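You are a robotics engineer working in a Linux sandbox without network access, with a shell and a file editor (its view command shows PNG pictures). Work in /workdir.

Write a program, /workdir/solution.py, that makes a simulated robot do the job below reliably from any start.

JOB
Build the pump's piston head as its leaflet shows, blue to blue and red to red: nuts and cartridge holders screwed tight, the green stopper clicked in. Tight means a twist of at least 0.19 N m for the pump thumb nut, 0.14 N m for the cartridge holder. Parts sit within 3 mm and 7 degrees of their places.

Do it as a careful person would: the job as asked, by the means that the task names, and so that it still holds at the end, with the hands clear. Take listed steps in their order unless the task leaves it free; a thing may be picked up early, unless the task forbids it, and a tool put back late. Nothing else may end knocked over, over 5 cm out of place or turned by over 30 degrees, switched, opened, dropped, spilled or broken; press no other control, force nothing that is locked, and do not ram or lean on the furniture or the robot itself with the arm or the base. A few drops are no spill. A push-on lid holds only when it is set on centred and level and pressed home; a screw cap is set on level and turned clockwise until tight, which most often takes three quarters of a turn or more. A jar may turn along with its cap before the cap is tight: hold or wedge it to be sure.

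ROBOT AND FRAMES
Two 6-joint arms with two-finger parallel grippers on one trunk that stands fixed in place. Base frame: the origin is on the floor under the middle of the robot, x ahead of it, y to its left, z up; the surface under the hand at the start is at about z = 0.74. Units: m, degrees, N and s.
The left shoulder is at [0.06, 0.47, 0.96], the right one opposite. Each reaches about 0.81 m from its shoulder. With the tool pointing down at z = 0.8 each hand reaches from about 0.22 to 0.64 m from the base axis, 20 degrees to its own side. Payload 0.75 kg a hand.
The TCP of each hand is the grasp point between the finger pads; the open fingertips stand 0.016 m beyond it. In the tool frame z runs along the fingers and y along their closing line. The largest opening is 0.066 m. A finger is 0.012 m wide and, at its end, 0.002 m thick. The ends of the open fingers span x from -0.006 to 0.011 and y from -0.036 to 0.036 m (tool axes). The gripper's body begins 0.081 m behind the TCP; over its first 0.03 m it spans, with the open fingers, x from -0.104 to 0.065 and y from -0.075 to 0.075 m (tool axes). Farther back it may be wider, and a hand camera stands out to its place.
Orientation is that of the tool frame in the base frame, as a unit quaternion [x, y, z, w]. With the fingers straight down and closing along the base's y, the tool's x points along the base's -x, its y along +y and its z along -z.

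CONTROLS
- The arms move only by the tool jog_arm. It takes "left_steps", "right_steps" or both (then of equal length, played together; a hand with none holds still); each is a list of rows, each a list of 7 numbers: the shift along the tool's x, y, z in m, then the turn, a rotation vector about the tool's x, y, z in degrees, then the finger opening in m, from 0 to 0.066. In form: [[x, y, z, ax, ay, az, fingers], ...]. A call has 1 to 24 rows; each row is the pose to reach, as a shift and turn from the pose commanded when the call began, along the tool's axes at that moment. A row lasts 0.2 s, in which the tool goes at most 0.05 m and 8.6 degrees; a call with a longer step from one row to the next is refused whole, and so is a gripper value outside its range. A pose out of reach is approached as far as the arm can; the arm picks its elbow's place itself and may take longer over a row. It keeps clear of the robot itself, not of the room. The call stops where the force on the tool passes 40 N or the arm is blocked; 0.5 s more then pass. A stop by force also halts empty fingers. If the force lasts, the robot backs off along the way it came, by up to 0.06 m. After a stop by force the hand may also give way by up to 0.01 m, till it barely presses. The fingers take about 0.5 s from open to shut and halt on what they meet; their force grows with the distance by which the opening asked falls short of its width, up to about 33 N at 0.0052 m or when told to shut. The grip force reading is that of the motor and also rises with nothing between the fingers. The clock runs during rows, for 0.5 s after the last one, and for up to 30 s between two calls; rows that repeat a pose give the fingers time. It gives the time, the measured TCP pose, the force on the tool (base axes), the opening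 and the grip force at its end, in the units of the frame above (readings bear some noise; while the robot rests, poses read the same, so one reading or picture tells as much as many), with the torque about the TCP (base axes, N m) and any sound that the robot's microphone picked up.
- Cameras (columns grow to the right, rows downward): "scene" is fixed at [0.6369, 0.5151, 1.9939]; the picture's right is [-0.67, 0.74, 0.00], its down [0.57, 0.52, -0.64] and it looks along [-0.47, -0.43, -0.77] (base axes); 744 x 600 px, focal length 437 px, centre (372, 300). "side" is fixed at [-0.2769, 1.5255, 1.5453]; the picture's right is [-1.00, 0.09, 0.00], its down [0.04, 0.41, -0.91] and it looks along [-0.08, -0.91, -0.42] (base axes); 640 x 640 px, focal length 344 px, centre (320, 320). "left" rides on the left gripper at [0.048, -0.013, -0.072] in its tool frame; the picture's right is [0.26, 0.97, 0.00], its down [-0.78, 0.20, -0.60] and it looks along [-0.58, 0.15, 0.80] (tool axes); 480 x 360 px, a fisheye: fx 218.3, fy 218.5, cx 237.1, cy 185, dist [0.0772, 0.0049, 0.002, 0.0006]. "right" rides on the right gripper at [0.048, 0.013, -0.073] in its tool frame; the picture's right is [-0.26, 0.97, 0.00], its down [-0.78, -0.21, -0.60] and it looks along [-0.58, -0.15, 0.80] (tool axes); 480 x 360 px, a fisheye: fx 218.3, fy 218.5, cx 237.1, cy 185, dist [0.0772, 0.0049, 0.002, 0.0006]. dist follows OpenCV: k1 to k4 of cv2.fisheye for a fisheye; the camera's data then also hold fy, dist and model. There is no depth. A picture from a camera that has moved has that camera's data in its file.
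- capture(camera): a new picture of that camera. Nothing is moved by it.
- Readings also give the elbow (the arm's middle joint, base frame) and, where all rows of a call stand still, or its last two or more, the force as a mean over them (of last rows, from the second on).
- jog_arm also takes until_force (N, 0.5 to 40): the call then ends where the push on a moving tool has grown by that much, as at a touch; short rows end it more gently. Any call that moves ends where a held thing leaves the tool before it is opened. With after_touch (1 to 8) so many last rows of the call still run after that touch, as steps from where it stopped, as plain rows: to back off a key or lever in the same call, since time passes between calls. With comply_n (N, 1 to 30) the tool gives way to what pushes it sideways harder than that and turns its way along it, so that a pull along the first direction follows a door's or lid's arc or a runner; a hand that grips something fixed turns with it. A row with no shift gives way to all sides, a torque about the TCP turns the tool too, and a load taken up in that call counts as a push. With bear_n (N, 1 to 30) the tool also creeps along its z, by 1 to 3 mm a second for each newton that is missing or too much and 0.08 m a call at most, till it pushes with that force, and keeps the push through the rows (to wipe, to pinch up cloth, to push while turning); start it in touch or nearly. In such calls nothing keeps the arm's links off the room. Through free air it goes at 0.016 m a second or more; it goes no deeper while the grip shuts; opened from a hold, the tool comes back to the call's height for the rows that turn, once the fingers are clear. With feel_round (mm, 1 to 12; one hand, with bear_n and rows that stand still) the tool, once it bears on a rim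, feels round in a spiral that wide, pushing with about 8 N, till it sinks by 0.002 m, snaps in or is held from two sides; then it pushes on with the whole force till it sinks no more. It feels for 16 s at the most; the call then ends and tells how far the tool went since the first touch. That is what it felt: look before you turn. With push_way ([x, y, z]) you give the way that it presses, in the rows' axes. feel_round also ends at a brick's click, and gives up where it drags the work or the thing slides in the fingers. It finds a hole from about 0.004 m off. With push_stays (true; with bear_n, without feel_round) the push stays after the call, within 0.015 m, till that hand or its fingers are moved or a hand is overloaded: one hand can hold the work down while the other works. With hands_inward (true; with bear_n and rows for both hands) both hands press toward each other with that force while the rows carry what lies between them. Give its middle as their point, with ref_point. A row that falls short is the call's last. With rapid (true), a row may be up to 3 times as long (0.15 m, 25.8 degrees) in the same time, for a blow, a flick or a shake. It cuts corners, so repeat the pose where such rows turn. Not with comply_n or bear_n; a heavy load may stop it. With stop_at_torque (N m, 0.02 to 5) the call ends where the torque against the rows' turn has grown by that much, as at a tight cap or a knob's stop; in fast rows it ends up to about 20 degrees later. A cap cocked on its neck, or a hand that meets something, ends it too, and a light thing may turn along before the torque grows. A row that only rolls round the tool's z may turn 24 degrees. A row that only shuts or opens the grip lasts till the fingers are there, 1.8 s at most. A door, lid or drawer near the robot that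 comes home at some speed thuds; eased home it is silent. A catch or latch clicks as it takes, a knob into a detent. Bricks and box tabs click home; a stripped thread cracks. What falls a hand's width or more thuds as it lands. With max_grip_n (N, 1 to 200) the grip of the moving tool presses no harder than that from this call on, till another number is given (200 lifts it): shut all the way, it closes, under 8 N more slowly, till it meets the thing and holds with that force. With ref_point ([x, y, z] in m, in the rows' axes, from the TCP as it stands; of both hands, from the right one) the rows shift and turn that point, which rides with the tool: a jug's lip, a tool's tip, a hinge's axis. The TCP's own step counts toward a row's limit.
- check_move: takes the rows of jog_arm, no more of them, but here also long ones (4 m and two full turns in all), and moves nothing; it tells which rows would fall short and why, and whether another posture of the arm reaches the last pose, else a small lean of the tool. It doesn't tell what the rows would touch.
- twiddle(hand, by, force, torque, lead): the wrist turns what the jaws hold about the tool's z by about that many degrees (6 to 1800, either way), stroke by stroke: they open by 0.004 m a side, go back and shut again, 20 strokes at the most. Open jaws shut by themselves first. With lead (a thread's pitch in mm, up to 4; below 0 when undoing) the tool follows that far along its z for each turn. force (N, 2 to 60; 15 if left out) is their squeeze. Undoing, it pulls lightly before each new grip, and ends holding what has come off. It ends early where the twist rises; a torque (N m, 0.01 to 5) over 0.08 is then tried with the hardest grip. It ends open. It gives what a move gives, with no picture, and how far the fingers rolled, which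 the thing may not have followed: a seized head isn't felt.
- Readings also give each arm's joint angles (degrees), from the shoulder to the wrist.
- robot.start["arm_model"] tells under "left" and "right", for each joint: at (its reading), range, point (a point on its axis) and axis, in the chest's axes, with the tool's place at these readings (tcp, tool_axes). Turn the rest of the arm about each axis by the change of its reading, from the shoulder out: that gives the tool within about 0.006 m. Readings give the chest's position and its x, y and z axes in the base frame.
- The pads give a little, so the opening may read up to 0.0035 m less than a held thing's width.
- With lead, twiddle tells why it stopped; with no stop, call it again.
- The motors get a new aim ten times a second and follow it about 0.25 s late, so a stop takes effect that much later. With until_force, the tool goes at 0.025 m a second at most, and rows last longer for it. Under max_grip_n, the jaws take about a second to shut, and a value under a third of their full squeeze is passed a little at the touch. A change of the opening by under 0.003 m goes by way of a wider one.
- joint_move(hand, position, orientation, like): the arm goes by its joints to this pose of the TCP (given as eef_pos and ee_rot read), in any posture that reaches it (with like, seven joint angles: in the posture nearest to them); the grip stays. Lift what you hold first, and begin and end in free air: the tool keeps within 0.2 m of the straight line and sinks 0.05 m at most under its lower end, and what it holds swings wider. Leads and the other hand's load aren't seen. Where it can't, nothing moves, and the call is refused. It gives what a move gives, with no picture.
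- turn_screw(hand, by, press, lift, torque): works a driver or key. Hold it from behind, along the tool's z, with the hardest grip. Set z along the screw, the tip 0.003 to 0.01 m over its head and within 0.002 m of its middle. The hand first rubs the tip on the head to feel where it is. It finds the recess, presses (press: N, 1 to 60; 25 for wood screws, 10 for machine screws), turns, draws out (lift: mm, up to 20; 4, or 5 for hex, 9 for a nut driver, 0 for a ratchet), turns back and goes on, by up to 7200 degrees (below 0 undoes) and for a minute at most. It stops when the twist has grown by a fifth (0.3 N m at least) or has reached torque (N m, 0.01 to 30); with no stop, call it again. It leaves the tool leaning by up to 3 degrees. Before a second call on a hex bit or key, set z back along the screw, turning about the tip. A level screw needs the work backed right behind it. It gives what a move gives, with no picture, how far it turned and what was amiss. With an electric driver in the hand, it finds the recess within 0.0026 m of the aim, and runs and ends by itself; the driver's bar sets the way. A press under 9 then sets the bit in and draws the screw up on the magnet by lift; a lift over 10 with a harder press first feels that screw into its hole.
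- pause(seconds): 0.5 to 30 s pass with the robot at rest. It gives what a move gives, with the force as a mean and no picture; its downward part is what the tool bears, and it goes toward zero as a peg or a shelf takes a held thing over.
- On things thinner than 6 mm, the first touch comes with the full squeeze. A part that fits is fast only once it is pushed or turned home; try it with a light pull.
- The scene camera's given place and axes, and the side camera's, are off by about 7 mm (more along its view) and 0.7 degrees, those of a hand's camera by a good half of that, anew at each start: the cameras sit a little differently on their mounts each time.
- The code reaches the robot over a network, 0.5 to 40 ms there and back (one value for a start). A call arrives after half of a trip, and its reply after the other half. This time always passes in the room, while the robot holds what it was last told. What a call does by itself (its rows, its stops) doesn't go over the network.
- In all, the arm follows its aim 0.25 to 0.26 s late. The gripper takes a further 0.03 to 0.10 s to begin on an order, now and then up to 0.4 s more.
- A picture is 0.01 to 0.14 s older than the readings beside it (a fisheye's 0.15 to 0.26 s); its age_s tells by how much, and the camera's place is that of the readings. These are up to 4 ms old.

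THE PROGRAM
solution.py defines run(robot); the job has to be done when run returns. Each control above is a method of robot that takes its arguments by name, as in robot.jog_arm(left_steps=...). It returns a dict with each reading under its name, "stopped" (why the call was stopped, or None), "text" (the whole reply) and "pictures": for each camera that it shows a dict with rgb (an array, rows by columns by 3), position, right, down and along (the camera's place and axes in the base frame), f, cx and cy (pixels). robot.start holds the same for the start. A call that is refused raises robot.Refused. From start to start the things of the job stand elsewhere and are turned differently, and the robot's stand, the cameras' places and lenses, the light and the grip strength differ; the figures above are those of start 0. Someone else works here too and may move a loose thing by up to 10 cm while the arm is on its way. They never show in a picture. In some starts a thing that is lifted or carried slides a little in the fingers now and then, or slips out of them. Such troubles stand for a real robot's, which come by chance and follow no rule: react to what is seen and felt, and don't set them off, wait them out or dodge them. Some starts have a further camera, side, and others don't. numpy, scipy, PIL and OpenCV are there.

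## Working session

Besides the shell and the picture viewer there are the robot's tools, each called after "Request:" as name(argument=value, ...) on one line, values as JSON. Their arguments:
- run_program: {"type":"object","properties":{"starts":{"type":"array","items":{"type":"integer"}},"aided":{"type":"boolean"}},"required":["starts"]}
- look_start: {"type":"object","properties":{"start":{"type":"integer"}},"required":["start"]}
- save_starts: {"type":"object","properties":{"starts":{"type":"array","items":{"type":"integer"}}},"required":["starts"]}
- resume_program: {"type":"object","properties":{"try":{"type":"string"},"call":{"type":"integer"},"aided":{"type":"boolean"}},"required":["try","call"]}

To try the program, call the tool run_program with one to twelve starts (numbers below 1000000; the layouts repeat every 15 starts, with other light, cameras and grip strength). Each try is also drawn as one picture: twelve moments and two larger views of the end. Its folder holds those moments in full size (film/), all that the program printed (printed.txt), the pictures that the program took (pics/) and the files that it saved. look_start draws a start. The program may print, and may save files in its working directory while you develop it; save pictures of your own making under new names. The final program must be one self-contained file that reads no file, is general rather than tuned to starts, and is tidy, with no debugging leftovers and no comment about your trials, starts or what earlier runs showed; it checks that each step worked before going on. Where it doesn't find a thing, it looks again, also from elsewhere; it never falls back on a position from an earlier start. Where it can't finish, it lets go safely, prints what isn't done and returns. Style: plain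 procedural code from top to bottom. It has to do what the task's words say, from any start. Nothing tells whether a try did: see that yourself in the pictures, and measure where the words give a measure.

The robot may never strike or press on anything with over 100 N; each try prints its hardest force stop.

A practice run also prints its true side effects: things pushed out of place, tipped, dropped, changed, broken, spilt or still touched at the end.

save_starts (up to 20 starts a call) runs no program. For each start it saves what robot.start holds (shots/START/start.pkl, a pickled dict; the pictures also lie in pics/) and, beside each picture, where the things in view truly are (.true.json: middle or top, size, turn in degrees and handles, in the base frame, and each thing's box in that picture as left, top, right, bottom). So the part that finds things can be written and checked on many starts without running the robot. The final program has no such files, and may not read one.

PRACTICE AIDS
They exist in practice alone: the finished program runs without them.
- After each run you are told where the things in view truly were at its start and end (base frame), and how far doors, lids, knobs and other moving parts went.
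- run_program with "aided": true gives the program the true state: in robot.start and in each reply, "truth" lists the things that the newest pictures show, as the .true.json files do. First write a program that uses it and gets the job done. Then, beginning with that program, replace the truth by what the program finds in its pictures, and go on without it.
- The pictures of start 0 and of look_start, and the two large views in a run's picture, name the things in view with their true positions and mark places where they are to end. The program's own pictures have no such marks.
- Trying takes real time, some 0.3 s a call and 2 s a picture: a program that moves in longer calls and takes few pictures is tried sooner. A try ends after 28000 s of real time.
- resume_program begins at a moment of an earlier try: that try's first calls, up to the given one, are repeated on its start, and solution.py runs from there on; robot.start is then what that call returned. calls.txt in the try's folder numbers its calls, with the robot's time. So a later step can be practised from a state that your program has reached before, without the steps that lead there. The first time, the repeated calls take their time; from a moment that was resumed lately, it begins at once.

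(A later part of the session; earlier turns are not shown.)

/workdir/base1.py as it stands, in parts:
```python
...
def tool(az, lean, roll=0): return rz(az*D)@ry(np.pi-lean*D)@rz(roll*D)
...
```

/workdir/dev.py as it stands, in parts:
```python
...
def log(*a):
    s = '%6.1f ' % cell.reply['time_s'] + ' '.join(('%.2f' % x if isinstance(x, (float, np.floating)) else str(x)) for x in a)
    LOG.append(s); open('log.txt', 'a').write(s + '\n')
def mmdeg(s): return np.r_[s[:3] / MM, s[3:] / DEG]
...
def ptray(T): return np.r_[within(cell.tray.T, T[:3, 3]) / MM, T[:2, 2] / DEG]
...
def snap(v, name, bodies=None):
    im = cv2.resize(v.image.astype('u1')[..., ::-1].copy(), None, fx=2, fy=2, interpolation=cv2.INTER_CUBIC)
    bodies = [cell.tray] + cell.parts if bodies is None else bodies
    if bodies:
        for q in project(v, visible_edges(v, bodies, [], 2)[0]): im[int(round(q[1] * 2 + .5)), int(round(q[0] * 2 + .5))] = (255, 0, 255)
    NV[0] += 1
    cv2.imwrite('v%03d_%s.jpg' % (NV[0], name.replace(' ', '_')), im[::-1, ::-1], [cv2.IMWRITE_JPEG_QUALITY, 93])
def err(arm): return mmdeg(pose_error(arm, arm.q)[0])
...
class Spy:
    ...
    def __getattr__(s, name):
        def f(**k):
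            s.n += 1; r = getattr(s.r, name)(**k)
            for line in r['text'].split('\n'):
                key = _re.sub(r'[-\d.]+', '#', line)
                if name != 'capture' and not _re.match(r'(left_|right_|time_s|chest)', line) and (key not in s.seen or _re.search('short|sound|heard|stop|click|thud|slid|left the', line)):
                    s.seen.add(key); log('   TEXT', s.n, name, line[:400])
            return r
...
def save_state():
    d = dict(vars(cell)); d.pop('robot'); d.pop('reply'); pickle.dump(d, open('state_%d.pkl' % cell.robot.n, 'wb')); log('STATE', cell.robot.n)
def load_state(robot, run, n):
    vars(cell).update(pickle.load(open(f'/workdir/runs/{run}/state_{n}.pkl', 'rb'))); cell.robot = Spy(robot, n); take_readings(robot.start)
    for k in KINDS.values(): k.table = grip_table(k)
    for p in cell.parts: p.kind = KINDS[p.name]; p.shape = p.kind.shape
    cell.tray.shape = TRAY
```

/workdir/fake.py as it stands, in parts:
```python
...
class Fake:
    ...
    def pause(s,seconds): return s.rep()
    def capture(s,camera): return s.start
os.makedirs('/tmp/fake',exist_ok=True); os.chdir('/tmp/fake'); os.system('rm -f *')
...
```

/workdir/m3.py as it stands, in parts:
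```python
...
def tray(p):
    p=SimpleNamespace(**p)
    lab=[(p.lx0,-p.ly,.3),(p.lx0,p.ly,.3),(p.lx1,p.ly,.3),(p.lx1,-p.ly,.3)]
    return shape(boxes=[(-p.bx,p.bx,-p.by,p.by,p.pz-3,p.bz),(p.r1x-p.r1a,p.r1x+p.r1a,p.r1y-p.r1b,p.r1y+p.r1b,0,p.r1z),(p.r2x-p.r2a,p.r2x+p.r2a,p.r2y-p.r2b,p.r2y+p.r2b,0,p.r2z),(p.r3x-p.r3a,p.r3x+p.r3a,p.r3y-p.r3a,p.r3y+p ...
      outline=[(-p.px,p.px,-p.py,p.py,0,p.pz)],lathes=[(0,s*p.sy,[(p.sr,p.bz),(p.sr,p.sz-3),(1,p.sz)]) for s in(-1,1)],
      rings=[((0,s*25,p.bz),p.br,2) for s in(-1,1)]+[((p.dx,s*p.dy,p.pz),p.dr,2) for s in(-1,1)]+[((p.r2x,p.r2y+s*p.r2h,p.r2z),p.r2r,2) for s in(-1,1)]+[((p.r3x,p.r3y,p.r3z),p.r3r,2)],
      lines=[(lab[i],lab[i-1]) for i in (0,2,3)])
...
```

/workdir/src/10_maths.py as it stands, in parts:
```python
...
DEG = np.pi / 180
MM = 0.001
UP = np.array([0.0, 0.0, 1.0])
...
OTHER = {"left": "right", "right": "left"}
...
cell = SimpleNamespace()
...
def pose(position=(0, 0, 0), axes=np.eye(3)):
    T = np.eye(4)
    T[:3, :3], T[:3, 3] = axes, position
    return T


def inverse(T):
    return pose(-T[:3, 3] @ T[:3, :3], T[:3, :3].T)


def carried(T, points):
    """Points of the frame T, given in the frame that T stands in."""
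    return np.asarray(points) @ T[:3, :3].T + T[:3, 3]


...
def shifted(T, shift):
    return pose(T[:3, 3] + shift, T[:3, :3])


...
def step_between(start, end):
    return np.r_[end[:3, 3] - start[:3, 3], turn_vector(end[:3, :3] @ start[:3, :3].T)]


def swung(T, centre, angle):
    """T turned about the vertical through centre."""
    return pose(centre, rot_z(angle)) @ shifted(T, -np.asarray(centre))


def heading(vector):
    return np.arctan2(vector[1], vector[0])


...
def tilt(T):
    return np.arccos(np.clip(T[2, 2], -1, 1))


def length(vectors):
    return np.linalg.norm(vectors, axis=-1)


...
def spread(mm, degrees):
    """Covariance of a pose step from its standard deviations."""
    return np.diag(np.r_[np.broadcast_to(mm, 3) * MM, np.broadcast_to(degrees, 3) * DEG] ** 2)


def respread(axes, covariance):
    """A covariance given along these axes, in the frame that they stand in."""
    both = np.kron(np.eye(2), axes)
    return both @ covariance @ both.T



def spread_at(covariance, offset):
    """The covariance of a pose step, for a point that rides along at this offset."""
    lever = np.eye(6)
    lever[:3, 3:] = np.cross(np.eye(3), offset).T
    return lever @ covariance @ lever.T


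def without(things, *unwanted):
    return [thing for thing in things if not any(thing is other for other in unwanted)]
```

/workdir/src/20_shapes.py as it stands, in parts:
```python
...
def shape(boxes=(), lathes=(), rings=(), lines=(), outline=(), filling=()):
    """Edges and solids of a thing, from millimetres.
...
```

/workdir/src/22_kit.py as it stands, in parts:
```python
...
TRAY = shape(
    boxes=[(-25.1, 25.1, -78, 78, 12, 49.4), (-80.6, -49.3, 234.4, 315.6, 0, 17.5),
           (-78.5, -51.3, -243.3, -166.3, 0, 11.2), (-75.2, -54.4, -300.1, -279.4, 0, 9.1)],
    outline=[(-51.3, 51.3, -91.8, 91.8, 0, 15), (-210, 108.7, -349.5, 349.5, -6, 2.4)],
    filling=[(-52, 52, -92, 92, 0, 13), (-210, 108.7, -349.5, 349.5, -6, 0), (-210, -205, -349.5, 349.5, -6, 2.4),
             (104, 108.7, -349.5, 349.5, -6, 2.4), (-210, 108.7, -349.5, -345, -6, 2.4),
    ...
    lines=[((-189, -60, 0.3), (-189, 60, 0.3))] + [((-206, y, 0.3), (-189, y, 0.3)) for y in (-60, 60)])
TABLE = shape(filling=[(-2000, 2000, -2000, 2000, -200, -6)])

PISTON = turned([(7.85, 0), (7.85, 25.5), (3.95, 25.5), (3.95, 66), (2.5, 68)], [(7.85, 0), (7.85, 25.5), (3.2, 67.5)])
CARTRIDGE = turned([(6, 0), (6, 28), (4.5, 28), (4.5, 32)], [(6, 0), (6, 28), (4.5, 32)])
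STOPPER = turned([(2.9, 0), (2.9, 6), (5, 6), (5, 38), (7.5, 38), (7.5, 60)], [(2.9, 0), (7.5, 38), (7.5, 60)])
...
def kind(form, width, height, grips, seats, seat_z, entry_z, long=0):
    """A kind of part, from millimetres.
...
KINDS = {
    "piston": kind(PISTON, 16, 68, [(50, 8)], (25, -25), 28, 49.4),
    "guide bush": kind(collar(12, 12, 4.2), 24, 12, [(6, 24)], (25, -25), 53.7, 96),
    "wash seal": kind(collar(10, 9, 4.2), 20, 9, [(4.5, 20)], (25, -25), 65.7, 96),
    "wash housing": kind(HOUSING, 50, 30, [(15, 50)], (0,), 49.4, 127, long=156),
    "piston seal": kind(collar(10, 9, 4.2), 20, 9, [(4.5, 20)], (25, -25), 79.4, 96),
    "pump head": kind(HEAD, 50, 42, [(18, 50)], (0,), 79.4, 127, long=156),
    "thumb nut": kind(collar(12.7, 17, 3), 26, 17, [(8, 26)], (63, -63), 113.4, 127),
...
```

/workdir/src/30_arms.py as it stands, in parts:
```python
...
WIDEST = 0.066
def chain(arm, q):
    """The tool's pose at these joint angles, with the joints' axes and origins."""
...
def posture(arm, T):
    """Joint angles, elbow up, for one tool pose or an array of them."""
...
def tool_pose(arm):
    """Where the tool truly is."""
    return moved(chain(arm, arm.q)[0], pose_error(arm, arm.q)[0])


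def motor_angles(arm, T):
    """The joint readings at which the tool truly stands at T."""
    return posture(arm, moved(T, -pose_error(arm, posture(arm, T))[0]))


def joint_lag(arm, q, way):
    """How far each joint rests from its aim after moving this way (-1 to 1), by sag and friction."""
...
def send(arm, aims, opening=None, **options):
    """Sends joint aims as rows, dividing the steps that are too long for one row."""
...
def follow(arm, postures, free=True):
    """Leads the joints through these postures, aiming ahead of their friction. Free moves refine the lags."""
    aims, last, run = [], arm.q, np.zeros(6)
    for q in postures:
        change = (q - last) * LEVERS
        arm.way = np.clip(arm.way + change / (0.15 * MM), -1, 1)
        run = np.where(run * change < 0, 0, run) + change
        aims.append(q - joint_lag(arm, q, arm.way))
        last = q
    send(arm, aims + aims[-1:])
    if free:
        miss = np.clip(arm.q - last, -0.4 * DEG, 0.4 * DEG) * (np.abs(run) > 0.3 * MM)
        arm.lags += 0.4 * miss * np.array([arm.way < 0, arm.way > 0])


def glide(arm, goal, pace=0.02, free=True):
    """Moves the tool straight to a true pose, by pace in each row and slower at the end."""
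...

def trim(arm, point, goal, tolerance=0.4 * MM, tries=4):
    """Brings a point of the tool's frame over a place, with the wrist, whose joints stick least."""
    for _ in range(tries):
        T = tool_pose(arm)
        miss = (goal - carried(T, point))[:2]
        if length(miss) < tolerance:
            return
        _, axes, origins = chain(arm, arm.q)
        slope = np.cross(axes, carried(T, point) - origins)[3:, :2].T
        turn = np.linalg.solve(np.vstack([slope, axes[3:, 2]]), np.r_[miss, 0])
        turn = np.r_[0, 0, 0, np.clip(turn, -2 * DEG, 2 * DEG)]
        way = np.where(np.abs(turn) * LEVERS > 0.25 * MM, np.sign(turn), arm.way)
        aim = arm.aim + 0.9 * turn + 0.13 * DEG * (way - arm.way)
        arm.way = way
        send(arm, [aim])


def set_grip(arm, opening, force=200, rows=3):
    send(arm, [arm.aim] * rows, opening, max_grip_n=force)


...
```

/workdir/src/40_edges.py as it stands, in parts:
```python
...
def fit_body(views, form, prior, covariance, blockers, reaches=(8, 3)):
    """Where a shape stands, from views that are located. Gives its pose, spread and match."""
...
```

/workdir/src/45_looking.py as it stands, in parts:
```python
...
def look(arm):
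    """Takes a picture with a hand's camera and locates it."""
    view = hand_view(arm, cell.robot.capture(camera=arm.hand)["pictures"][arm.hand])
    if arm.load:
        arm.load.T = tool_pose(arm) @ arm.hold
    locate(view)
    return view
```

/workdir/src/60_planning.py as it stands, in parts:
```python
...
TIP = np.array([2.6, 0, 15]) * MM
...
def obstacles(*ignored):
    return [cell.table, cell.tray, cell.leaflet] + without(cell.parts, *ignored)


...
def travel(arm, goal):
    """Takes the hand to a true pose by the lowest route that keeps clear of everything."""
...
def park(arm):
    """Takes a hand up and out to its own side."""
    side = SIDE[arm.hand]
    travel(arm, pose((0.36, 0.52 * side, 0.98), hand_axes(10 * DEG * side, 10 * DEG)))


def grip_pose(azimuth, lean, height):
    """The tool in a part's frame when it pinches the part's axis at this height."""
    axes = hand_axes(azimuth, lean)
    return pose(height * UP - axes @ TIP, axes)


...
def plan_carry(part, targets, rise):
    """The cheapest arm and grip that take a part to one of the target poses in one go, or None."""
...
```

View /workdir/v/a.png

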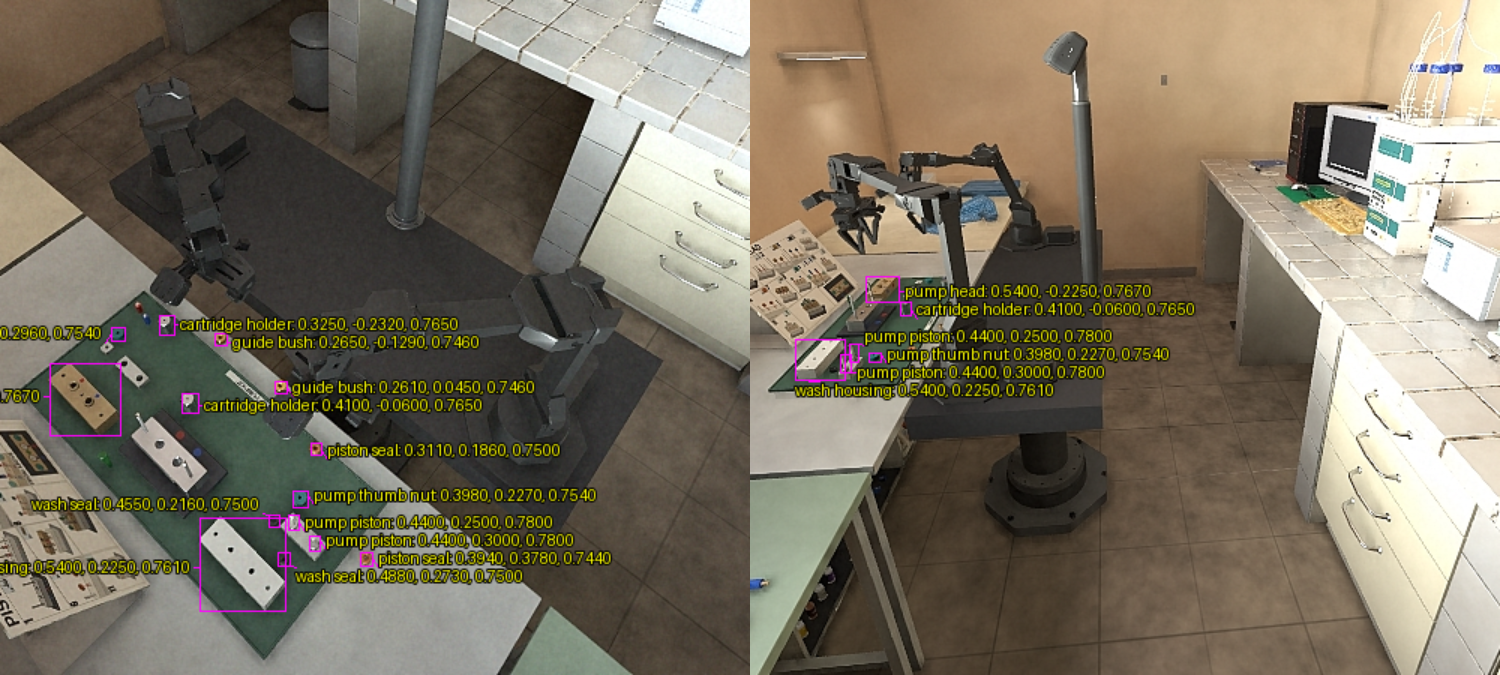

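Request:
run_program(starts=[0], aided=true)

```text
start 0: the program ran to its end; ended at 5 s after 62 calls; force stops 0; side effects: none; picture: runs/009_start0/film.png
truly, at the start (base frame, m): pump piston middle [0.44, 0.3, 0.78], turned -90.0 degrees; guide bush middle [0.261, 0.045, 0.746], turned -16.0 degrees; wash seal middle [0.455, 0.216, 0.75], turned 18.0 degrees; piston seal middle [0.394, 0.378, 0.744], turned -123.0 degrees; pump piston middle [0.44, 0.25, 0.78], turned -90.0 degrees; guide bush middle [0.265, -0.129, 0.746], turned -71.0 degrees; wash seal middle [0.488, 0.273, 0.75], turned -80.0 degrees; piston seal middle [0.311, 0.186, 0.75], turned 64.0 degrees; wash housing middle [0.54, 0.225, 0.761], turned -90.0 degrees; pump head middle [0.54, -0.225, 0.767], turned -90.0 degrees; inlet check cartridge middle [0.342, -0.278, 0.762], turned -88.0 degrees; outlet check cartridge middle [0.335, -0.313, 0.762], turned 106.0 degrees; pump thumb nut middle [0.398, 0.227, 0.754], turned -95.0 degrees; cartridge holder middle [0.41, -0.06, 0.765], turned 156.0 degrees; pump thumb nut middle [0.405, -0.296, 0.754], turned 26.0 degrees; cartridge holder middle [0.325, -0.232, 0.765], turned -51.0 degrees
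truly, at the end (base frame, m): pump piston middle [0.44, 0.3, 0.78], turned -90.0 degrees; guide bush middle [0.261, 0.045, 0.746], turned -16.0 degrees; wash seal middle [0.455, 0.216, 0.75], turned 18.0 degrees; piston seal middle [0.394, 0.378, 0.744], turned -123.0 degrees; pump piston middle [0.44, 0.25, 0.78], turned -90.0 degrees; guide bush middle [0.265, -0.129, 0.746], turned -71.0 degrees; wash seal middle [0.488, 0.273, 0.75], turned -80.0 degrees; piston seal middle [0.311, 0.186, 0.75], turned 64.0 degrees; wash housing middle [0.54, 0.225, 0.761], turned -90.0 degrees; pump head middle [0.54, -0.225, 0.767], turned -90.0 degrees; inlet check cartridge middle [0.342, -0.278, 0.762], turned -88.0 degrees; outlet check cartridge middle [0.335, -0.313, 0.762], turned 106.0 degrees; pump thumb nut middle [0.398, 0.227, 0.754], turned -95.0 degrees; cartridge holder middle [0.41, -0.06, 0.765], turned 156.0 degrees; pump thumb nut middle [0.405, -0.296, 0.754], turned 26.0 degrees; cartridge holder middle [0.325, -0.232, 0.765], turned -51.0 degrees
0 0 0 ["0.23 robot's body (mine 0.00)", "0.19 robot's body (mine 0.00)", 'every row is in reach']
0 0 20 ["0.26 robot's body (mine 0.16)", "0.19 robot's body (mine 0.16)", 'every row is in reach']
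0 0 40 ["0.27 robot's body (mine 0.22)", "0.21 robot's body (mine 0.22)", 'every row is in reach']
0 90 0 ["0.25 robot's body (mine 0.00)", "0.22 robot's body (mine 0.00)", 'every row is in reach']
0 90 30 ["0.25 robot's body (mine 0.21)", "0.22 robot's body (mine 0.12)", 'every row is in reach']
-0.13 0 0 ["0.23 robot's body (mine 0.00)", "0.19 robot's body (mine 0.00)", 'every row is in reach']
-0.13 0 20 ["0.26 robot's body (mine 0.15)", "0.19 robot's body (mine 0.15)", 'every row is in reach']
-0.13 0 40 ["0.29 robot's body (mine 0.21)", "0.21 robot's body (mine 0.21)", 'every row is in reach']
-0.13 90 0 ["0.25 robot's body (mine 0.00)", "0.22 robot's body (mine 0.00)", 'every row is in reach']
-0.13 90 30 ["0.25 robot's body (mine 0.20)", "0.22 robot's body (mine 0.18)", 'every row is in reach']
-0.25 0 0 ["0.23 robot's body (mine 0.00)", "0.19 robot's body (mine 0.00)", 'every row is in reach']
-0.25 0 20 ["0.26 robot's body (mine 0.14)", "0.19 robot's body (mine 0.14)", 'every row is in reach']
-0.25 0 40 ["0.28 robot's body (mine 0.22)", "0.21 robot's body (mine 0.20)", 'every row is in reach']
-0.25 90 0 ["0.25 robot's body (mine 0.00)", "0.22 robot's body (mine 0.00)", 'every row is in reach']
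-0.25 90 30 ["0.25 robot's body (mine 0.23)", "0.22 robot's body (mine 0.23)", 'every row is in reach']
-0.33 0 0 ["0.23 robot's body (mine 0.22)", "0.18 robot's body (mine 0.20)", 'every row is in reach']
-0.33 0 20 ["0.26 robot's body (mine 0.34)", "0.19 robot's body (mine 0.28)", 'every row is in reach']
-0.33 0 40 ['0.31 he shoulder) (mine 0.34)', "0.22 robot's body (mine 0.34)", 'every row is in reach']
-0.33 90 0 ["0.25 robot's body (mine 0.22)", "0.22 robot's body (mine 0.20)", 'every row is in reach']
-0.33 90 30 ["0.25 robot's body (mine 0.26)", "0.22 robot's body (mine 0.26)", "0.12 robot's body (mine 0.23)"]
```

```bash
cd /workdir && python3 - <<'E'
s=open('src/30_arms.py').read()
a=s.index('def trim('); b=s.index('def set_grip')
s=s[:a]+'''def steer(arm, frame, goal, press=0.0):
    """One fine step that takes a frame riding on the tool to the place and heading of goal.

    Waist and elbow stay held by their friction, the shoulder only lowers, by press more than needed,
    and the wrist, whose joints stick least, does the rest.
    """
    T = tool_pose(arm) @ frame
    _, axes, origins = chain(arm, arm.q)
    slope = np.vstack([np.cross(axes, T[:3, 3] - origins).T, axes.T])[[0, 1, 5, 2]]
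    miss, turn = step_between(T, goal)[[0, 1, 5, 2]], np.zeros(6)
    turn[1] = max(np.linalg.solve(slope[:, [1, 3, 4, 5]], miss)[0], 0)
    turn[3:] = np.clip(np.linalg.solve(slope[:3, 3:], (miss - slope @ turn)[:3]), -4 * DEG, 4 * DEG)
    arm.way = np.r_[0, 1, 0, np.clip(turn[3:] / (0.12 * DEG), -0.7, 0.7)]
    aim = arm.q + turn - joint_lag(arm, arm.q, arm.way)
    aim[1] -= press / slope[3, 1]
    stuck = (arm.aim + 0.6 * turn - aim) * turn > 0
    aim[3:] = np.where(stuck, arm.aim + 0.6 * turn, aim)[3:]
    send(arm, [0.25 * arm.aim + 0.75 * aim, aim])


def sink(arm, depth, pace=0.005):
    """Lowers the aim straight down by depth from where the tool stands, pressing where it is held up."""
    start = chain(arm, arm.q)[0]
    follow(arm, [posture(arm, shifted(start, -down * UP))
                 for down in np.linspace(0, depth, 2 + int(abs(depth) / pace))[1:]], free=False)


def relax(arm):
    """Takes all push out of the joints."""
    arm.way = np.zeros(6)
    send(arm, [arm.q - joint_lag(arm, arm.q, arm.way)])


'''+s[b:]
s=s.replace("change / (0.15 * MM), -1, 1)","change / (0.4 * MM), -1, 1)")
open('src/30_arms.py','w').write(s)
s=open('src/22_kit.py').read()
s=s.replace('''-200, -6)])
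''','''-200, -6)])
TRUNK = SimpleNamespace(T=np.eye(4), shape=shape(filling=[(-200, 186, -650, 650, 700, 840)]))
''')
s=s.replace("(0,), 79.4, 127","(0,), 80, 127")
open('src/22_kit.py','w').write(s)
s=open('src/60_planning.py').read()
s=s.replace("[cell.table, cell.tray, cell.leaflet]","[TRUNK, cell.table, cell.tray, cell.leaflet]")
open('src/60_planning.py','w').write(s)
s=open('dev.py').read()
s=s.replace("(left_|right_|time_s|chest)","(left_|right_|time_s|chest|left joints|right joints)").replace("    cell.tray.shape = TRAY\n","    cell.tray.shape = TRAY; cell.table.shape = TABLE\n")
open('dev.py','w').write(s)
E
cat > e1.py <<'E'
def pick(part, plan, force=200):
    arm = plan.arm
    arm.asked = min(plan.width + .024, WIDEST)
    travel(arm, shifted(part.T @ plan.taking, .035 * UP))
    v = look(arm)
    b = fit_body([v], part.shape, part.T, spread((3, 3, .2), (.1, .1, 2 if part.kind.long else .01)), without([cell.tray] + cell.parts, part))
    log('hover', v.match, v.support, err(arm), 'part', b.match, b.support, mmdeg(step_between(part.T, b.T))); part.T = b.T; snap(v, 'hover')
    goal = part.T @ plan.taking
    arm.asked = min(plan.width + .014, WIDEST)
    glide(arm, shifted(goal, .005 * UP), .012); log('down', mmdeg(step_between(goal, tool_pose(arm))))
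    for i in range(4):
        steer(arm, pose(TIP), goal @ pose(TIP)); m = mmdeg(step_between(goal @ pose(TIP), tool_pose(arm) @ pose(TIP))); log('steer', m)
        if length(m[:2]) < .8 and m[2] < 1.2: break
    set_grip(arm, 0, force, 3)
    log('grip', arm.opening / MM, cell.reply[arm.hand + '_grasp_force'], mmdeg(step_between(goal, tool_pose(arm))))
    arm.load = part; arm.hold = inverse(tool_pose(arm)) @ part.T
    arm.hold[1, 3] -= carried(arm.hold, carried(plan.taking, TIP))[1]
    sink(arm, -.035, .012)
def see_hold(arm, name):
    part = arm.load; v = look(arm); tool = v.C @ inverse(arm.mount); T = tool @ arm.hold
    cov = spread_at(respread(tool[:3, :3], spread((1.5, .7, 1), (1.5, 3, .5))), T[:3, 3] - carried(tool, TIP))
    b = fit_body([v], part.shape, T, cov, [cell.tray] + without(cell.parts, part))
    new = inverse(tool) @ b.T
    log(name, 'cam', v.match, v.support, err(arm), 'held', b.match, b.support, 'dhold', mmdeg(step_between(arm.hold, new)), 'at', ptray(b.T))
    part.T = b.T; snap(v, name)
    return new
def status(arm, tag):
    r = cell.reply; T = tool_pose(arm); tq = np.array(r[arm.hand + '_ft_torque'])
    log(tag, ptray(T @ arm.hold), 'az', heading(-T[:3, 0]) / DEG, r[arm.hand + '_contact_force'], tq, 'roll', tq @ T[:3, 2], (arm.q - arm.aim) / DEG, arm.opening / MM)
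def enter(part, plan):
    arm = plan.arm; k = part.kind
    above = shifted(plan.target @ plan.leaving @ inverse(plan.taking), (k.entry_z - k.seat_z) * UP)
    travel(arm, shifted(above, .022 * UP) @ inverse(arm.hold))
    arm.hold = see_hold(arm, 'above')
    glide(arm, shifted(above, .008 * UP) @ inverse(arm.hold), .006); log('near', ptray(tool_pose(arm) @ arm.hold))
    for i in range(5):
        steer(arm, arm.hold, shifted(above, .003 * UP)); log('steer', ptray(tool_pose(arm) @ arm.hold))
        if length((tool_pose(arm) @ arm.hold - above)[:2, 3]) < .5 * MM: break
    see_hold(arm, 'near')
    for i in range(4):
        steer(arm, arm.hold, above, .005); status(arm, 'press')
        if (tool_pose(arm) @ arm.hold - above)[2, 3] < -3 * MM: break
    sink(arm, min((tool_pose(arm) @ arm.hold - plan.target)[2, 3] + .004, .05 if k.height > .02 else .01)); status(arm, 'sunk')
    see_hold(arm, 'in')
def leave(part, plan):
    arm = plan.arm; relax(arm)
    set_grip(arm, plan.width + .008); arm.load = None
    sink(arm, -.04, .015)
    v = look(arm); b = fit_body([v], part.shape, pose(np.r_[plan.target[:2, 3], part.T[2, 3]]), spread((.5, .5, 4), .5), [cell.tray] + without(cell.parts, part))
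    part.T = b.T; part.fitted = True; log('after', b.match, ptray(b.T)); snap(v, 'after')
def choose(name, y):
    k = KINDS[name]
    plans = [(p, plan_carry(p, [cell.tray.T @ pose((0, y, k.seat_z))], k.entry_z - k.seat_z + .02)) for p in cell.parts if p.name == name and not p.fitted]
    part, plan = min([x for x in plans if x[1]], key=lambda x: x[1].cost)
    log('PLAN', name, y, plan.arm.hand, plan.cost, 180 - tilt(plan.taking) / DEG, heading(-plan.taking[:3, 0]) / DEG, heading(-plan.leaving[:3, 0]) / DEG)
    o = cell.arms[OTHER[plan.arm.hand]]
    if abs(tool_pose(o)[1, 3]) < .5: park(o)
    return part, plan
def tru(arm, name):
    t = cell.robot.capture(camera=arm.hand)['truth']
    log('   truth', [(x['centre'], x['yaw'], x['tilt'], {k: x[k] for k in x if k not in ('name', 'centre', 'size', 'yaw', 'tilt', 'box')}) for x in t if name in x['name'] and x['centre'][2] > .8])
E
cat > e2.py <<'E'
def run(robot):
    load_state(robot, '007_start0', 270)
    cell.parts.append(SimpleNamespace(name='stopper', kind=KINDS['stopper'], shape=STOPPER, fitted=False, T=pose((.587, -.084, .746))))
    try:
        k = KINDS['thumb nut']; k.table = k.table[:, 4:5]
        part, plan = choose('thumb nut', .063); arm = plan.arm
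        plan.leaving = grip_pose(10 * DEG, 20 * DEG, .008)
        pick(part, plan); enter(part, plan); tru(arm, 'nut'); cell.plan = plan; save_state()
        c = plan.target[:3, 3]
        for stroke in range(6):
            T = tool_pose(arm); P = T @ arm.hold; T0 = pose((*c[:2], P[2, 3])) @ plan.leaving
            for a in range(0, 100, 25):
                follow(arm, [motor_angles(arm, shifted(swung(T0, c, -(a + i) * DEG), -.005 * UP)) for i in (5, 10, 15, 20, 25)], free=False); status(arm, ' turn')
            tru(arm, 'nut')
            relax(arm); set_grip(arm, .038)
            T0 = pose((*c[:2], (tool_pose(arm) @ arm.hold)[2, 3])) @ plan.leaving
            follow(arm, [motor_angles(arm, shifted(swung(T0, c, -a * DEG), .004 * UP)) for a in np.linspace(100, 0, 14)])
            for i in range(2): steer(arm, pose(TIP), T0 @ pose(TIP))
            status(arm, 'back'); set_grip(arm, 0); status(arm, 'grip'); save_state()
    except Exception: log(traceback.format_exc()); log(cell.reply['text'])
E
python3 build.py dev.py cheat.py e1.py e2.py; sed -i "s/def capture(s,camera): return s.start/def capture(s,camera): return s.start/" fake.py; python3 fake.py 0; grep -A12 -E "Trace" /tmp/fake/log.txt; grep PLAN /tmp/fake/log.txt
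```

```text
1018 lines
   0.0 PLAN thumb nut 0.06 left 1.30 20.00 10.00 -30.00
```

Request:
resume_program(try="007_start0", call=270, aided=true)

```text
start 0: the program ran to its end; ended at 425 s after 86 calls; force stops 0; side effects: ph nut0 is still touched; picture: runs/010_start0/film.png
truly, at the start (base frame, m): pump piston middle [0.44, 0.3, 0.78], turned -90.0 degrees; guide bush middle [0.261, 0.045, 0.746], turned -16.0 degrees; wash seal middle [0.455, 0.216, 0.75], turned 18.0 degrees; piston seal middle [0.394, 0.378, 0.744], turned -123.0 degrees; pump piston middle [0.44, 0.25, 0.78], turned -90.0 degrees; guide bush middle [0.265, -0.129, 0.746], turned -71.0 degrees; wash seal middle [0.488, 0.273, 0.75], turned -80.0 degrees; piston seal middle [0.311, 0.186, 0.75], turned 64.0 degrees; wash housing middle [0.54, 0.225, 0.761], turned -90.0 degrees; pump head middle [0.54, -0.225, 0.767], turned -90.0 degrees; inlet check cartridge middle [0.342, -0.278, 0.762], turned -88.0 degrees; outlet check cartridge middle [0.335, -0.313, 0.762], turned 106.0 degrees; pump thumb nut middle [0.398, 0.227, 0.754], turned -95.0 degrees; cartridge holder middle [0.41, -0.06, 0.765], turned 156.0 degrees; pump thumb nut middle [0.405, -0.296, 0.754], turned 26.0 degrees; cartridge holder middle [0.325, -0.232, 0.765], turned -51.0 degrees
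truly, at the end (base frame, m): pump piston middle [0.505, -0.025, 0.808], turned -56.0 degrees; pump piston middle [0.505, 0.025, 0.808], turned -124.0 degrees; wash housing middle [0.506, 0.0, 0.811], turned -90.0 degrees; pump head middle [0.505, 0.001, 0.847], turned -90.0 degrees; inlet check cartridge middle [0.342, -0.278, 0.762], turned -88.0 degrees; outlet check cartridge middle [0.335, -0.313, 0.762], turned 106.0 degrees; pump thumb nut middle [0.505, 0.063, 0.873], turned 24.0 degrees; cartridge holder middle [0.41, -0.06, 0.765], turned 156.0 degrees; pump thumb nut middle [0.405, -0.296, 0.754], turned 26.0 degrees; cartridge holder middle [0.325, -0.232, 0.765], turned -51.0 degrees; purge stopper middle [0.587, -0.084, 0.776], turned 64.0 degrees; pump drive block middle [0.505, 0.0, 0.809], turned -90.0 degrees; pump kit tray middle [0.455, 0.0, 0.752], turned -90.0 degrees; piston head leaflet middle [0.752, -0.084, 0.873], turned -93.0 degrees
```

```bash
cd /workdir; cut -c1-230 runs/010*/log.txt | tr -s ' '
```

```text
 306.8 PLAN thumb nut 0.06 left 1.30 20.00 10.00 -30.00
 314.2 hover 0.79 162.11 [-0.37 3.69 0.37 -0.84 0.88 0.88] part 0.88 108.71 [-0.57 -0.43 0.17 0. -0.03 0. ]
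 315.8 down [-0.55 -0.85 3.42 -0.08 0.24 -0.11]
 316.7 steer [-1.8 0.6 -0.72 0.27 0.59 -0.11]
 317.6 steer [ 1.14 0.81 -0.2 0.2 -0.21 0.08]
 318.6 steer [ 0.23 -0.15 -0.96 -0.14 0.04 0.18]
 319.9 grip 23.80 33.10 [-0.53 0.46 -1.8 0.04 0.3 0.31]
 324.2 above cam 0.79 589.69 [ 0.17 2.2 -1.37 -0.41 1.6 -0.51] held 0.67 71.15 dhold [-0.19 0.12 0.01 0.58 0.13 -0.02] at [ -1.23 62.64 147.61 0.82 -0.26]
 325.8 near [ 0.66 63.87 137.85 -0.07 -0.08]
 326.7 steer [ 0.09 61.67 132.44 0.28 0.32]
 327.6 steer [ 0.32 62.81 129.84 0.29 -0.14]
 327.6 near cam 0.74 569.91 [ 0.26 1.94 -1.21 -0.48 1.6 -0.36] held 0.70 75.11 dhold [-0.53 -0.25 0.59 0.79 -0.56 -0.03] at [ 1.1 62.22 129.6 -0.33 0.57]
 328.7 press [ -0.67 63.48 125.77 0.61 -0.36] az 10.18 [4.3, -4.4, 5.6] [0.12 0.16 0.04] roll 0.01 [-0.06 -0.27 0.74 -0.19 -0.39 -0.22] 23.80
 329.6 press [ 0.55 62.99 122.88 0.41 -0.12] az 9.97 [5.1, -4.6, 2.4] [0.1 0.08 0.09] roll -0.05 [ 0.02 -0.08 0.74 -0.31 -0.45 -0.12] 23.80
 330.9 sunk [ 1.03 62.33 119.21 -0.14 0.25] az 10.11 [4.3, -7.9, 13.8] [0.13 0.18 0.03] roll 0.03 [-0.12 -0.32 0.01 -0.18 0.2 0.26] 23.50
 330.9 in cam 0.72 557.07 [ 0.13 2.16 -1.37 -0.37 1.62 -0.43] held 0.70 73.14 dhold [-0.33 -0.2 0.09 0.39 0.02 -0.01] at [ 1.24 62.35 118.99 -0.1 0.49]
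 330.9 truth [([0.505, 0.063, 0.874], -98.0, 0, {'foot_top_z': [0.866, 0.883]})]
 330.9 STATE 290
 332.8 turn [ 0.51 62.68 118.77 -0.11 0.91] az -14.84 [12.9, -15.4, -0.1] [0.39 0.1 0.1 ] roll 0.03 [-0.24 2.79 0. 0.07 0.23 -0.09] 23.30
 334.5 turn [ 1.04 62.87 118.33 0.08 0.88] az -39.90 [8.7, -9.5, -3.4] [ 0.22 -0.03 0.06] roll 0.01 [-0.15 2.72 0.16 0.02 -0.03 0.06] 23.30
 336.2 turn [ 0.57 62.32 117.94 0.45 0.71] az -64.59 [-9.7, 7.2, 0.1] [-0.08 -0.08 0.03] roll -0.01 [-0.19 -0.02 0.91 -0.02 -0.35 -0.25] 23.10
 338.0 turn [ 0.48 62.39 118.1 0.47 0.62] az -89.35 [-10.6, 5.8, -0.1] [ 0.05 -0.01 0.1 ] roll -0.09 [-0.15 -0.27 1.42 -0.11 -0.86 -0.34] 23.10
 338.0 truth [([0.505, 0.063, 0.874], 160.0, 0, {'foot_top_z': [0.866, 0.883]})]
 345.8 back [ 0.58 63.65 116.86 -0.31 0.89] az 10.00 [-2.9, 3.0, 2.2] [0.1 0.16 0.09] roll -0.04 [-0.03 0.42 0.26 -0.21 0.3 0.31] 38.30
 347.2 grip [ 0.79 62.71 116.67 -0.47 0.97] az 9.80 [3.6, -5.8, 5.8] [0.31 0.29 0.09] roll 0.04 [-0.09 0.43 0.31 -0.13 0.03 0.41] 24.00
 347.2 STATE 301
 348.9 turn [ 0.89 62.72 116.4 -0.15 1.13] az -14.70 [13.2, -15.5, -0.6] [0.28 0.11 0.07] roll 0.02 [-0.16 2.71 0.18 -0.05 -0.05 -0.1 ] 23.80
 350.6 turn [ 0.8 63. 115.92 0.23 0.79] az -39.80 [11.6, -11.8, -0.7] [0.43 0.07 0.03] roll 0.07 [-0.16 2.8 -0.01 0.01 0.24 -0.03] 23.30
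 352.4 turn [ 0.39 62.47 115.81 0.44 0.67] az -64.89 [-10.5, 8.9, 0.7] [-0.02 -0.25 0.06] roll 0.02 [-0.17 -0.19 1.07 -0.08 -0.39 0.09] 23.10
 354.1 turn [ 0.68 62.46 115.72 0.62 0.41] az -89.75 [-13.1, 9.4, 1.2] [-0.1 -0.23 0.08] roll 0.00 [-0.12 -0.02 0.81 -0.07 -0.25 -0.05] 23.10
 354.1 truth [([0.505, 0.063, 0.874], 66.0, 0, {'foot_top_z': [0.865, 0.882]})]
 361.4 back [ -0.66 63.52 110.9 0.65 0.26] az 9.85 [-11.6, 13.7, -0.4] [0.19 0.1 0.06] roll 0.01 [-0.02 0.61 0.1 -0.52 0.92 0.47] 38.10
 362.7 grip [ 0.04 62.61 110.93 0.38 0.34] az 9.84 [-8.1, 6.9, 3.6] [-0.01 0.14 -0.02] roll 0.02 [-0.08 0.68 0.02 -0.34 0.7 0.38] 24.20
 362.7 STATE 312
 364.4 turn [ 0.28 63.13 110.47 0.21 0.81] az -14.72 [10.0, -11.4, 1.0] [0.39 0.08 0.1 ] roll 0.03 [-0.18 2.93 -0.31 -0.15 0.68 -0.01] 24.20
 366.2 turn [ 0.29 63.24 110.12 0.13 0.69] az -39.45 [12.7, -13.5, -2.7] [0.23 0.22 0.07] roll -0.05 [-0.28 2.68 0.23 0.39 0.11 -0.7 ] 24.00
 367.9 turn [ 0.58 62.91 109.92 0.65 0.61] az -64.58 [-11.9, 9.7, 0.8] [-0.01 -0.18 0.07] roll -0.01 [-0.12 -0.1 0.99 -0.08 -0.13 -0.17] 24.00
 369.6 turn [ 0.98 63.35 109.91 0.89 0.26] az -89.15 [-10.0, 6.5, 1.2] [ 0.09 -0.01 0.12] roll -0.11 [-0.08 -0. 0.83 0.08 -0.06 -0.66] 23.50
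 369.6 truth [([0.505, 0.063, 0.874], -29.0, 0, {'foot_top_z': [0.865, 0.882]})]
 376.9 back [ 0.47 62.77 112.93 0.02 0.79] az 10.01 [-2.2, 1.6, 1.6] [-0.05 -0.06 -0.04] roll 0.02 [ 0.03 0.22 0.39 -0.44 -0.17 0.12] 37.40
 378.2 grip [ 0.72 62.73 112.73 -0.1 0.63] az 9.80 [-1.4, 0.3, 5.0] [-0.12 0.15 -0.02] roll -0.01 [-0.02 0.28 0.35 -0.26 -0.19 0.21] 24.60
 378.2 STATE 323
 380.0 turn [ 0.69 62.8 112.41 -0.34 1.17] az -14.88 [14.1, -14.8, -0.6] [0.39 0.15 0.08] roll 0.04 [-0.19 2.51 0.62 0.08 -0.47 -0.07] 24.60
 381.7 turn [ 0.74 62.82 112.02 0.13 0.93] az -39.05 [13.9, -15.0, -1.8] [0.02 0.16 0.04] roll -0.07 [-0.26 2.7 0.2 0.31 -0.02 -1.01] 24.60
 383.4 turn [ 0.93 62.35 111.7 0.59 0.49] az -64.70 [-14.3, 10.3, 0.7] [-0.07 -0.31 0.03] roll 0.06 [-0.18 0.12 0.64 0.07 0.12 -0.22] 24.60
 385.2 turn [ 0.76 62.05 111.74 0.66 0.44] az -89.69 [-14.0, 10.5, 1.1] [ 0.01 -0.14 0.04] roll 0.01 [-0.15 0.06 0.85 -0.06 -0.2 -0.15] 24.60
 385.2 truth [([0.505, 0.063, 0.873], -128.0, 0, {'foot_top_z': [0.865, 0.882]})]
 392.6 back [ 0.88 62.8 113.86 -0.28 0.43] az 9.89 [1.4, -1.4, 2.9] [0.1 0.03 0.02] roll 0.02 [-0.04 0.28 0.35 -0. -0.12 0.09] 38.50
 394.0 grip [ 0.78 62.71 113.76 -0.26 0.4 ] az 9.78 [-2.3, 1.6, 3.7] [-0.01 -0.01 0. ] roll -0.00 [-0.05 0.29 0.35 -0.01 -0.12 0.19] 24.90
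 394.0 STATE 334
 395.7 turn [ 0.7 62.76 113.16 -0.1 0.66] az -15.00 [12.8, -14.1, -1.0] [ 0.29 -0.01 0.06] roll 0.04 [-0.27 2.97 -0.27 0.19 0.5 -0.01] 24.60
 397.4 turn [ 0.94 62.61 113.24 0.15 0.89] az -40.19 [14.4, -15.0, -1.1] [ 0.4 -0.03 0.02] roll 0.09 [-0.12 2.76 0.04 -0.19 0.08 0.48] 24.60
 399.2 turn [ 0.89 61.94 112.85 0.34 0.83] az -64.78 [-9.4, 6.8, -0.2] [-0.18 -0.25 0.04] roll 0.01 [-0.17 -0.09 1.22 -0.14 -0.51 0.01] 24.60
 400.9 turn [ 0.84 61.95 112.71 0.66 0.2 ] az -89.55 [-15.5, 10.6, 0.5] [-0.16 -0.29 0.07] roll 0.03 [-0.23 0.25 0.54 0.22 0.1 -0.5 ] 24.60
 400.9 truth [([0.505, 0.063, 0.873], 131.0, 0, {'foot_top_z': [0.865, 0.882]})]
 408.4 back [ -0.17 64.01 111.93 0.34 0.4 ] az 10.06 [-3.8, 5.2, 1.4] [-0.12 0.05 0.05] roll -0.08 [-0.01 0.51 0.41 -0.23 0.08 -0.07] 37.60
 409.7 grip [ -1.04 62.33 111.91 0.36 0.53] az 9.88 [-7.5, 6.4, 0.6] [-0.15 -0.09 -0.07] roll 0.01 [-0.13 0.55 0.32 -0.35 0.01 0.02] 23.10
 409.7 STATE 345
 411.4 turn [ -0.89 63.16 111.35 0.36 0.67] az -14.92 [7.8, -12.2, 2.4] [0.5 0.12 0.1 ] roll 0.06 [-0.24 2.88 -0.23 -0.22 0.84 0.16] 23.10
 413.2 turn [ -0.2 63.75 110.89 0.52 0.41] az -39.61 [8.3, -9.3, 0.8] [0.32 0.1 0.03] roll 0.03 [-0.24 2.88 -0.22 0.22 0.83 -0.4 ] 23.10
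 414.9 turn [ 0.23 63.52 110.69 0.86 0.07] az -64.72 [-19.1, 15.3, 3.7] [-0.11 -0.31 0.01] roll 0.07 [-0.19 0.19 0.55 0.29 0.68 -0.35] 23.10
 416.6 turn [ 0.96 63.76 110.8 0.68 0.2 ] az -89.62 [-15.5, 11.4, 0.7] [ 0.04 -0.06 0.07] roll -0.05 [-0.08 -0.04 1.09 0.14 -0.12 -0.21] 23.10
 416.6 truth [([0.505, 0.063, 0.873], 25.0, 0, {'foot_top_z': [0.864, 0.881]})]
 424.1 back [ 0.2 63.78 113.46 -0.09 0.23] az 10.00 [-6.0, 6.3, 0.7] [-0.11 -0.14 -0.06] roll 0.01 [-0.05 0.3 0.38 0.06 0.14 -0.09] 38.10
 425.4 grip [ 0.21 62.62 113.13 -0.11 0.34] az 9.87 [-5.7, 8.3, -0.1] [-0.21 -0.14 -0.11] roll 0.02 [-0.09 0.41 0.24 -0.01 0.03 0.02] 24.20
 425.4 STATE 356
```

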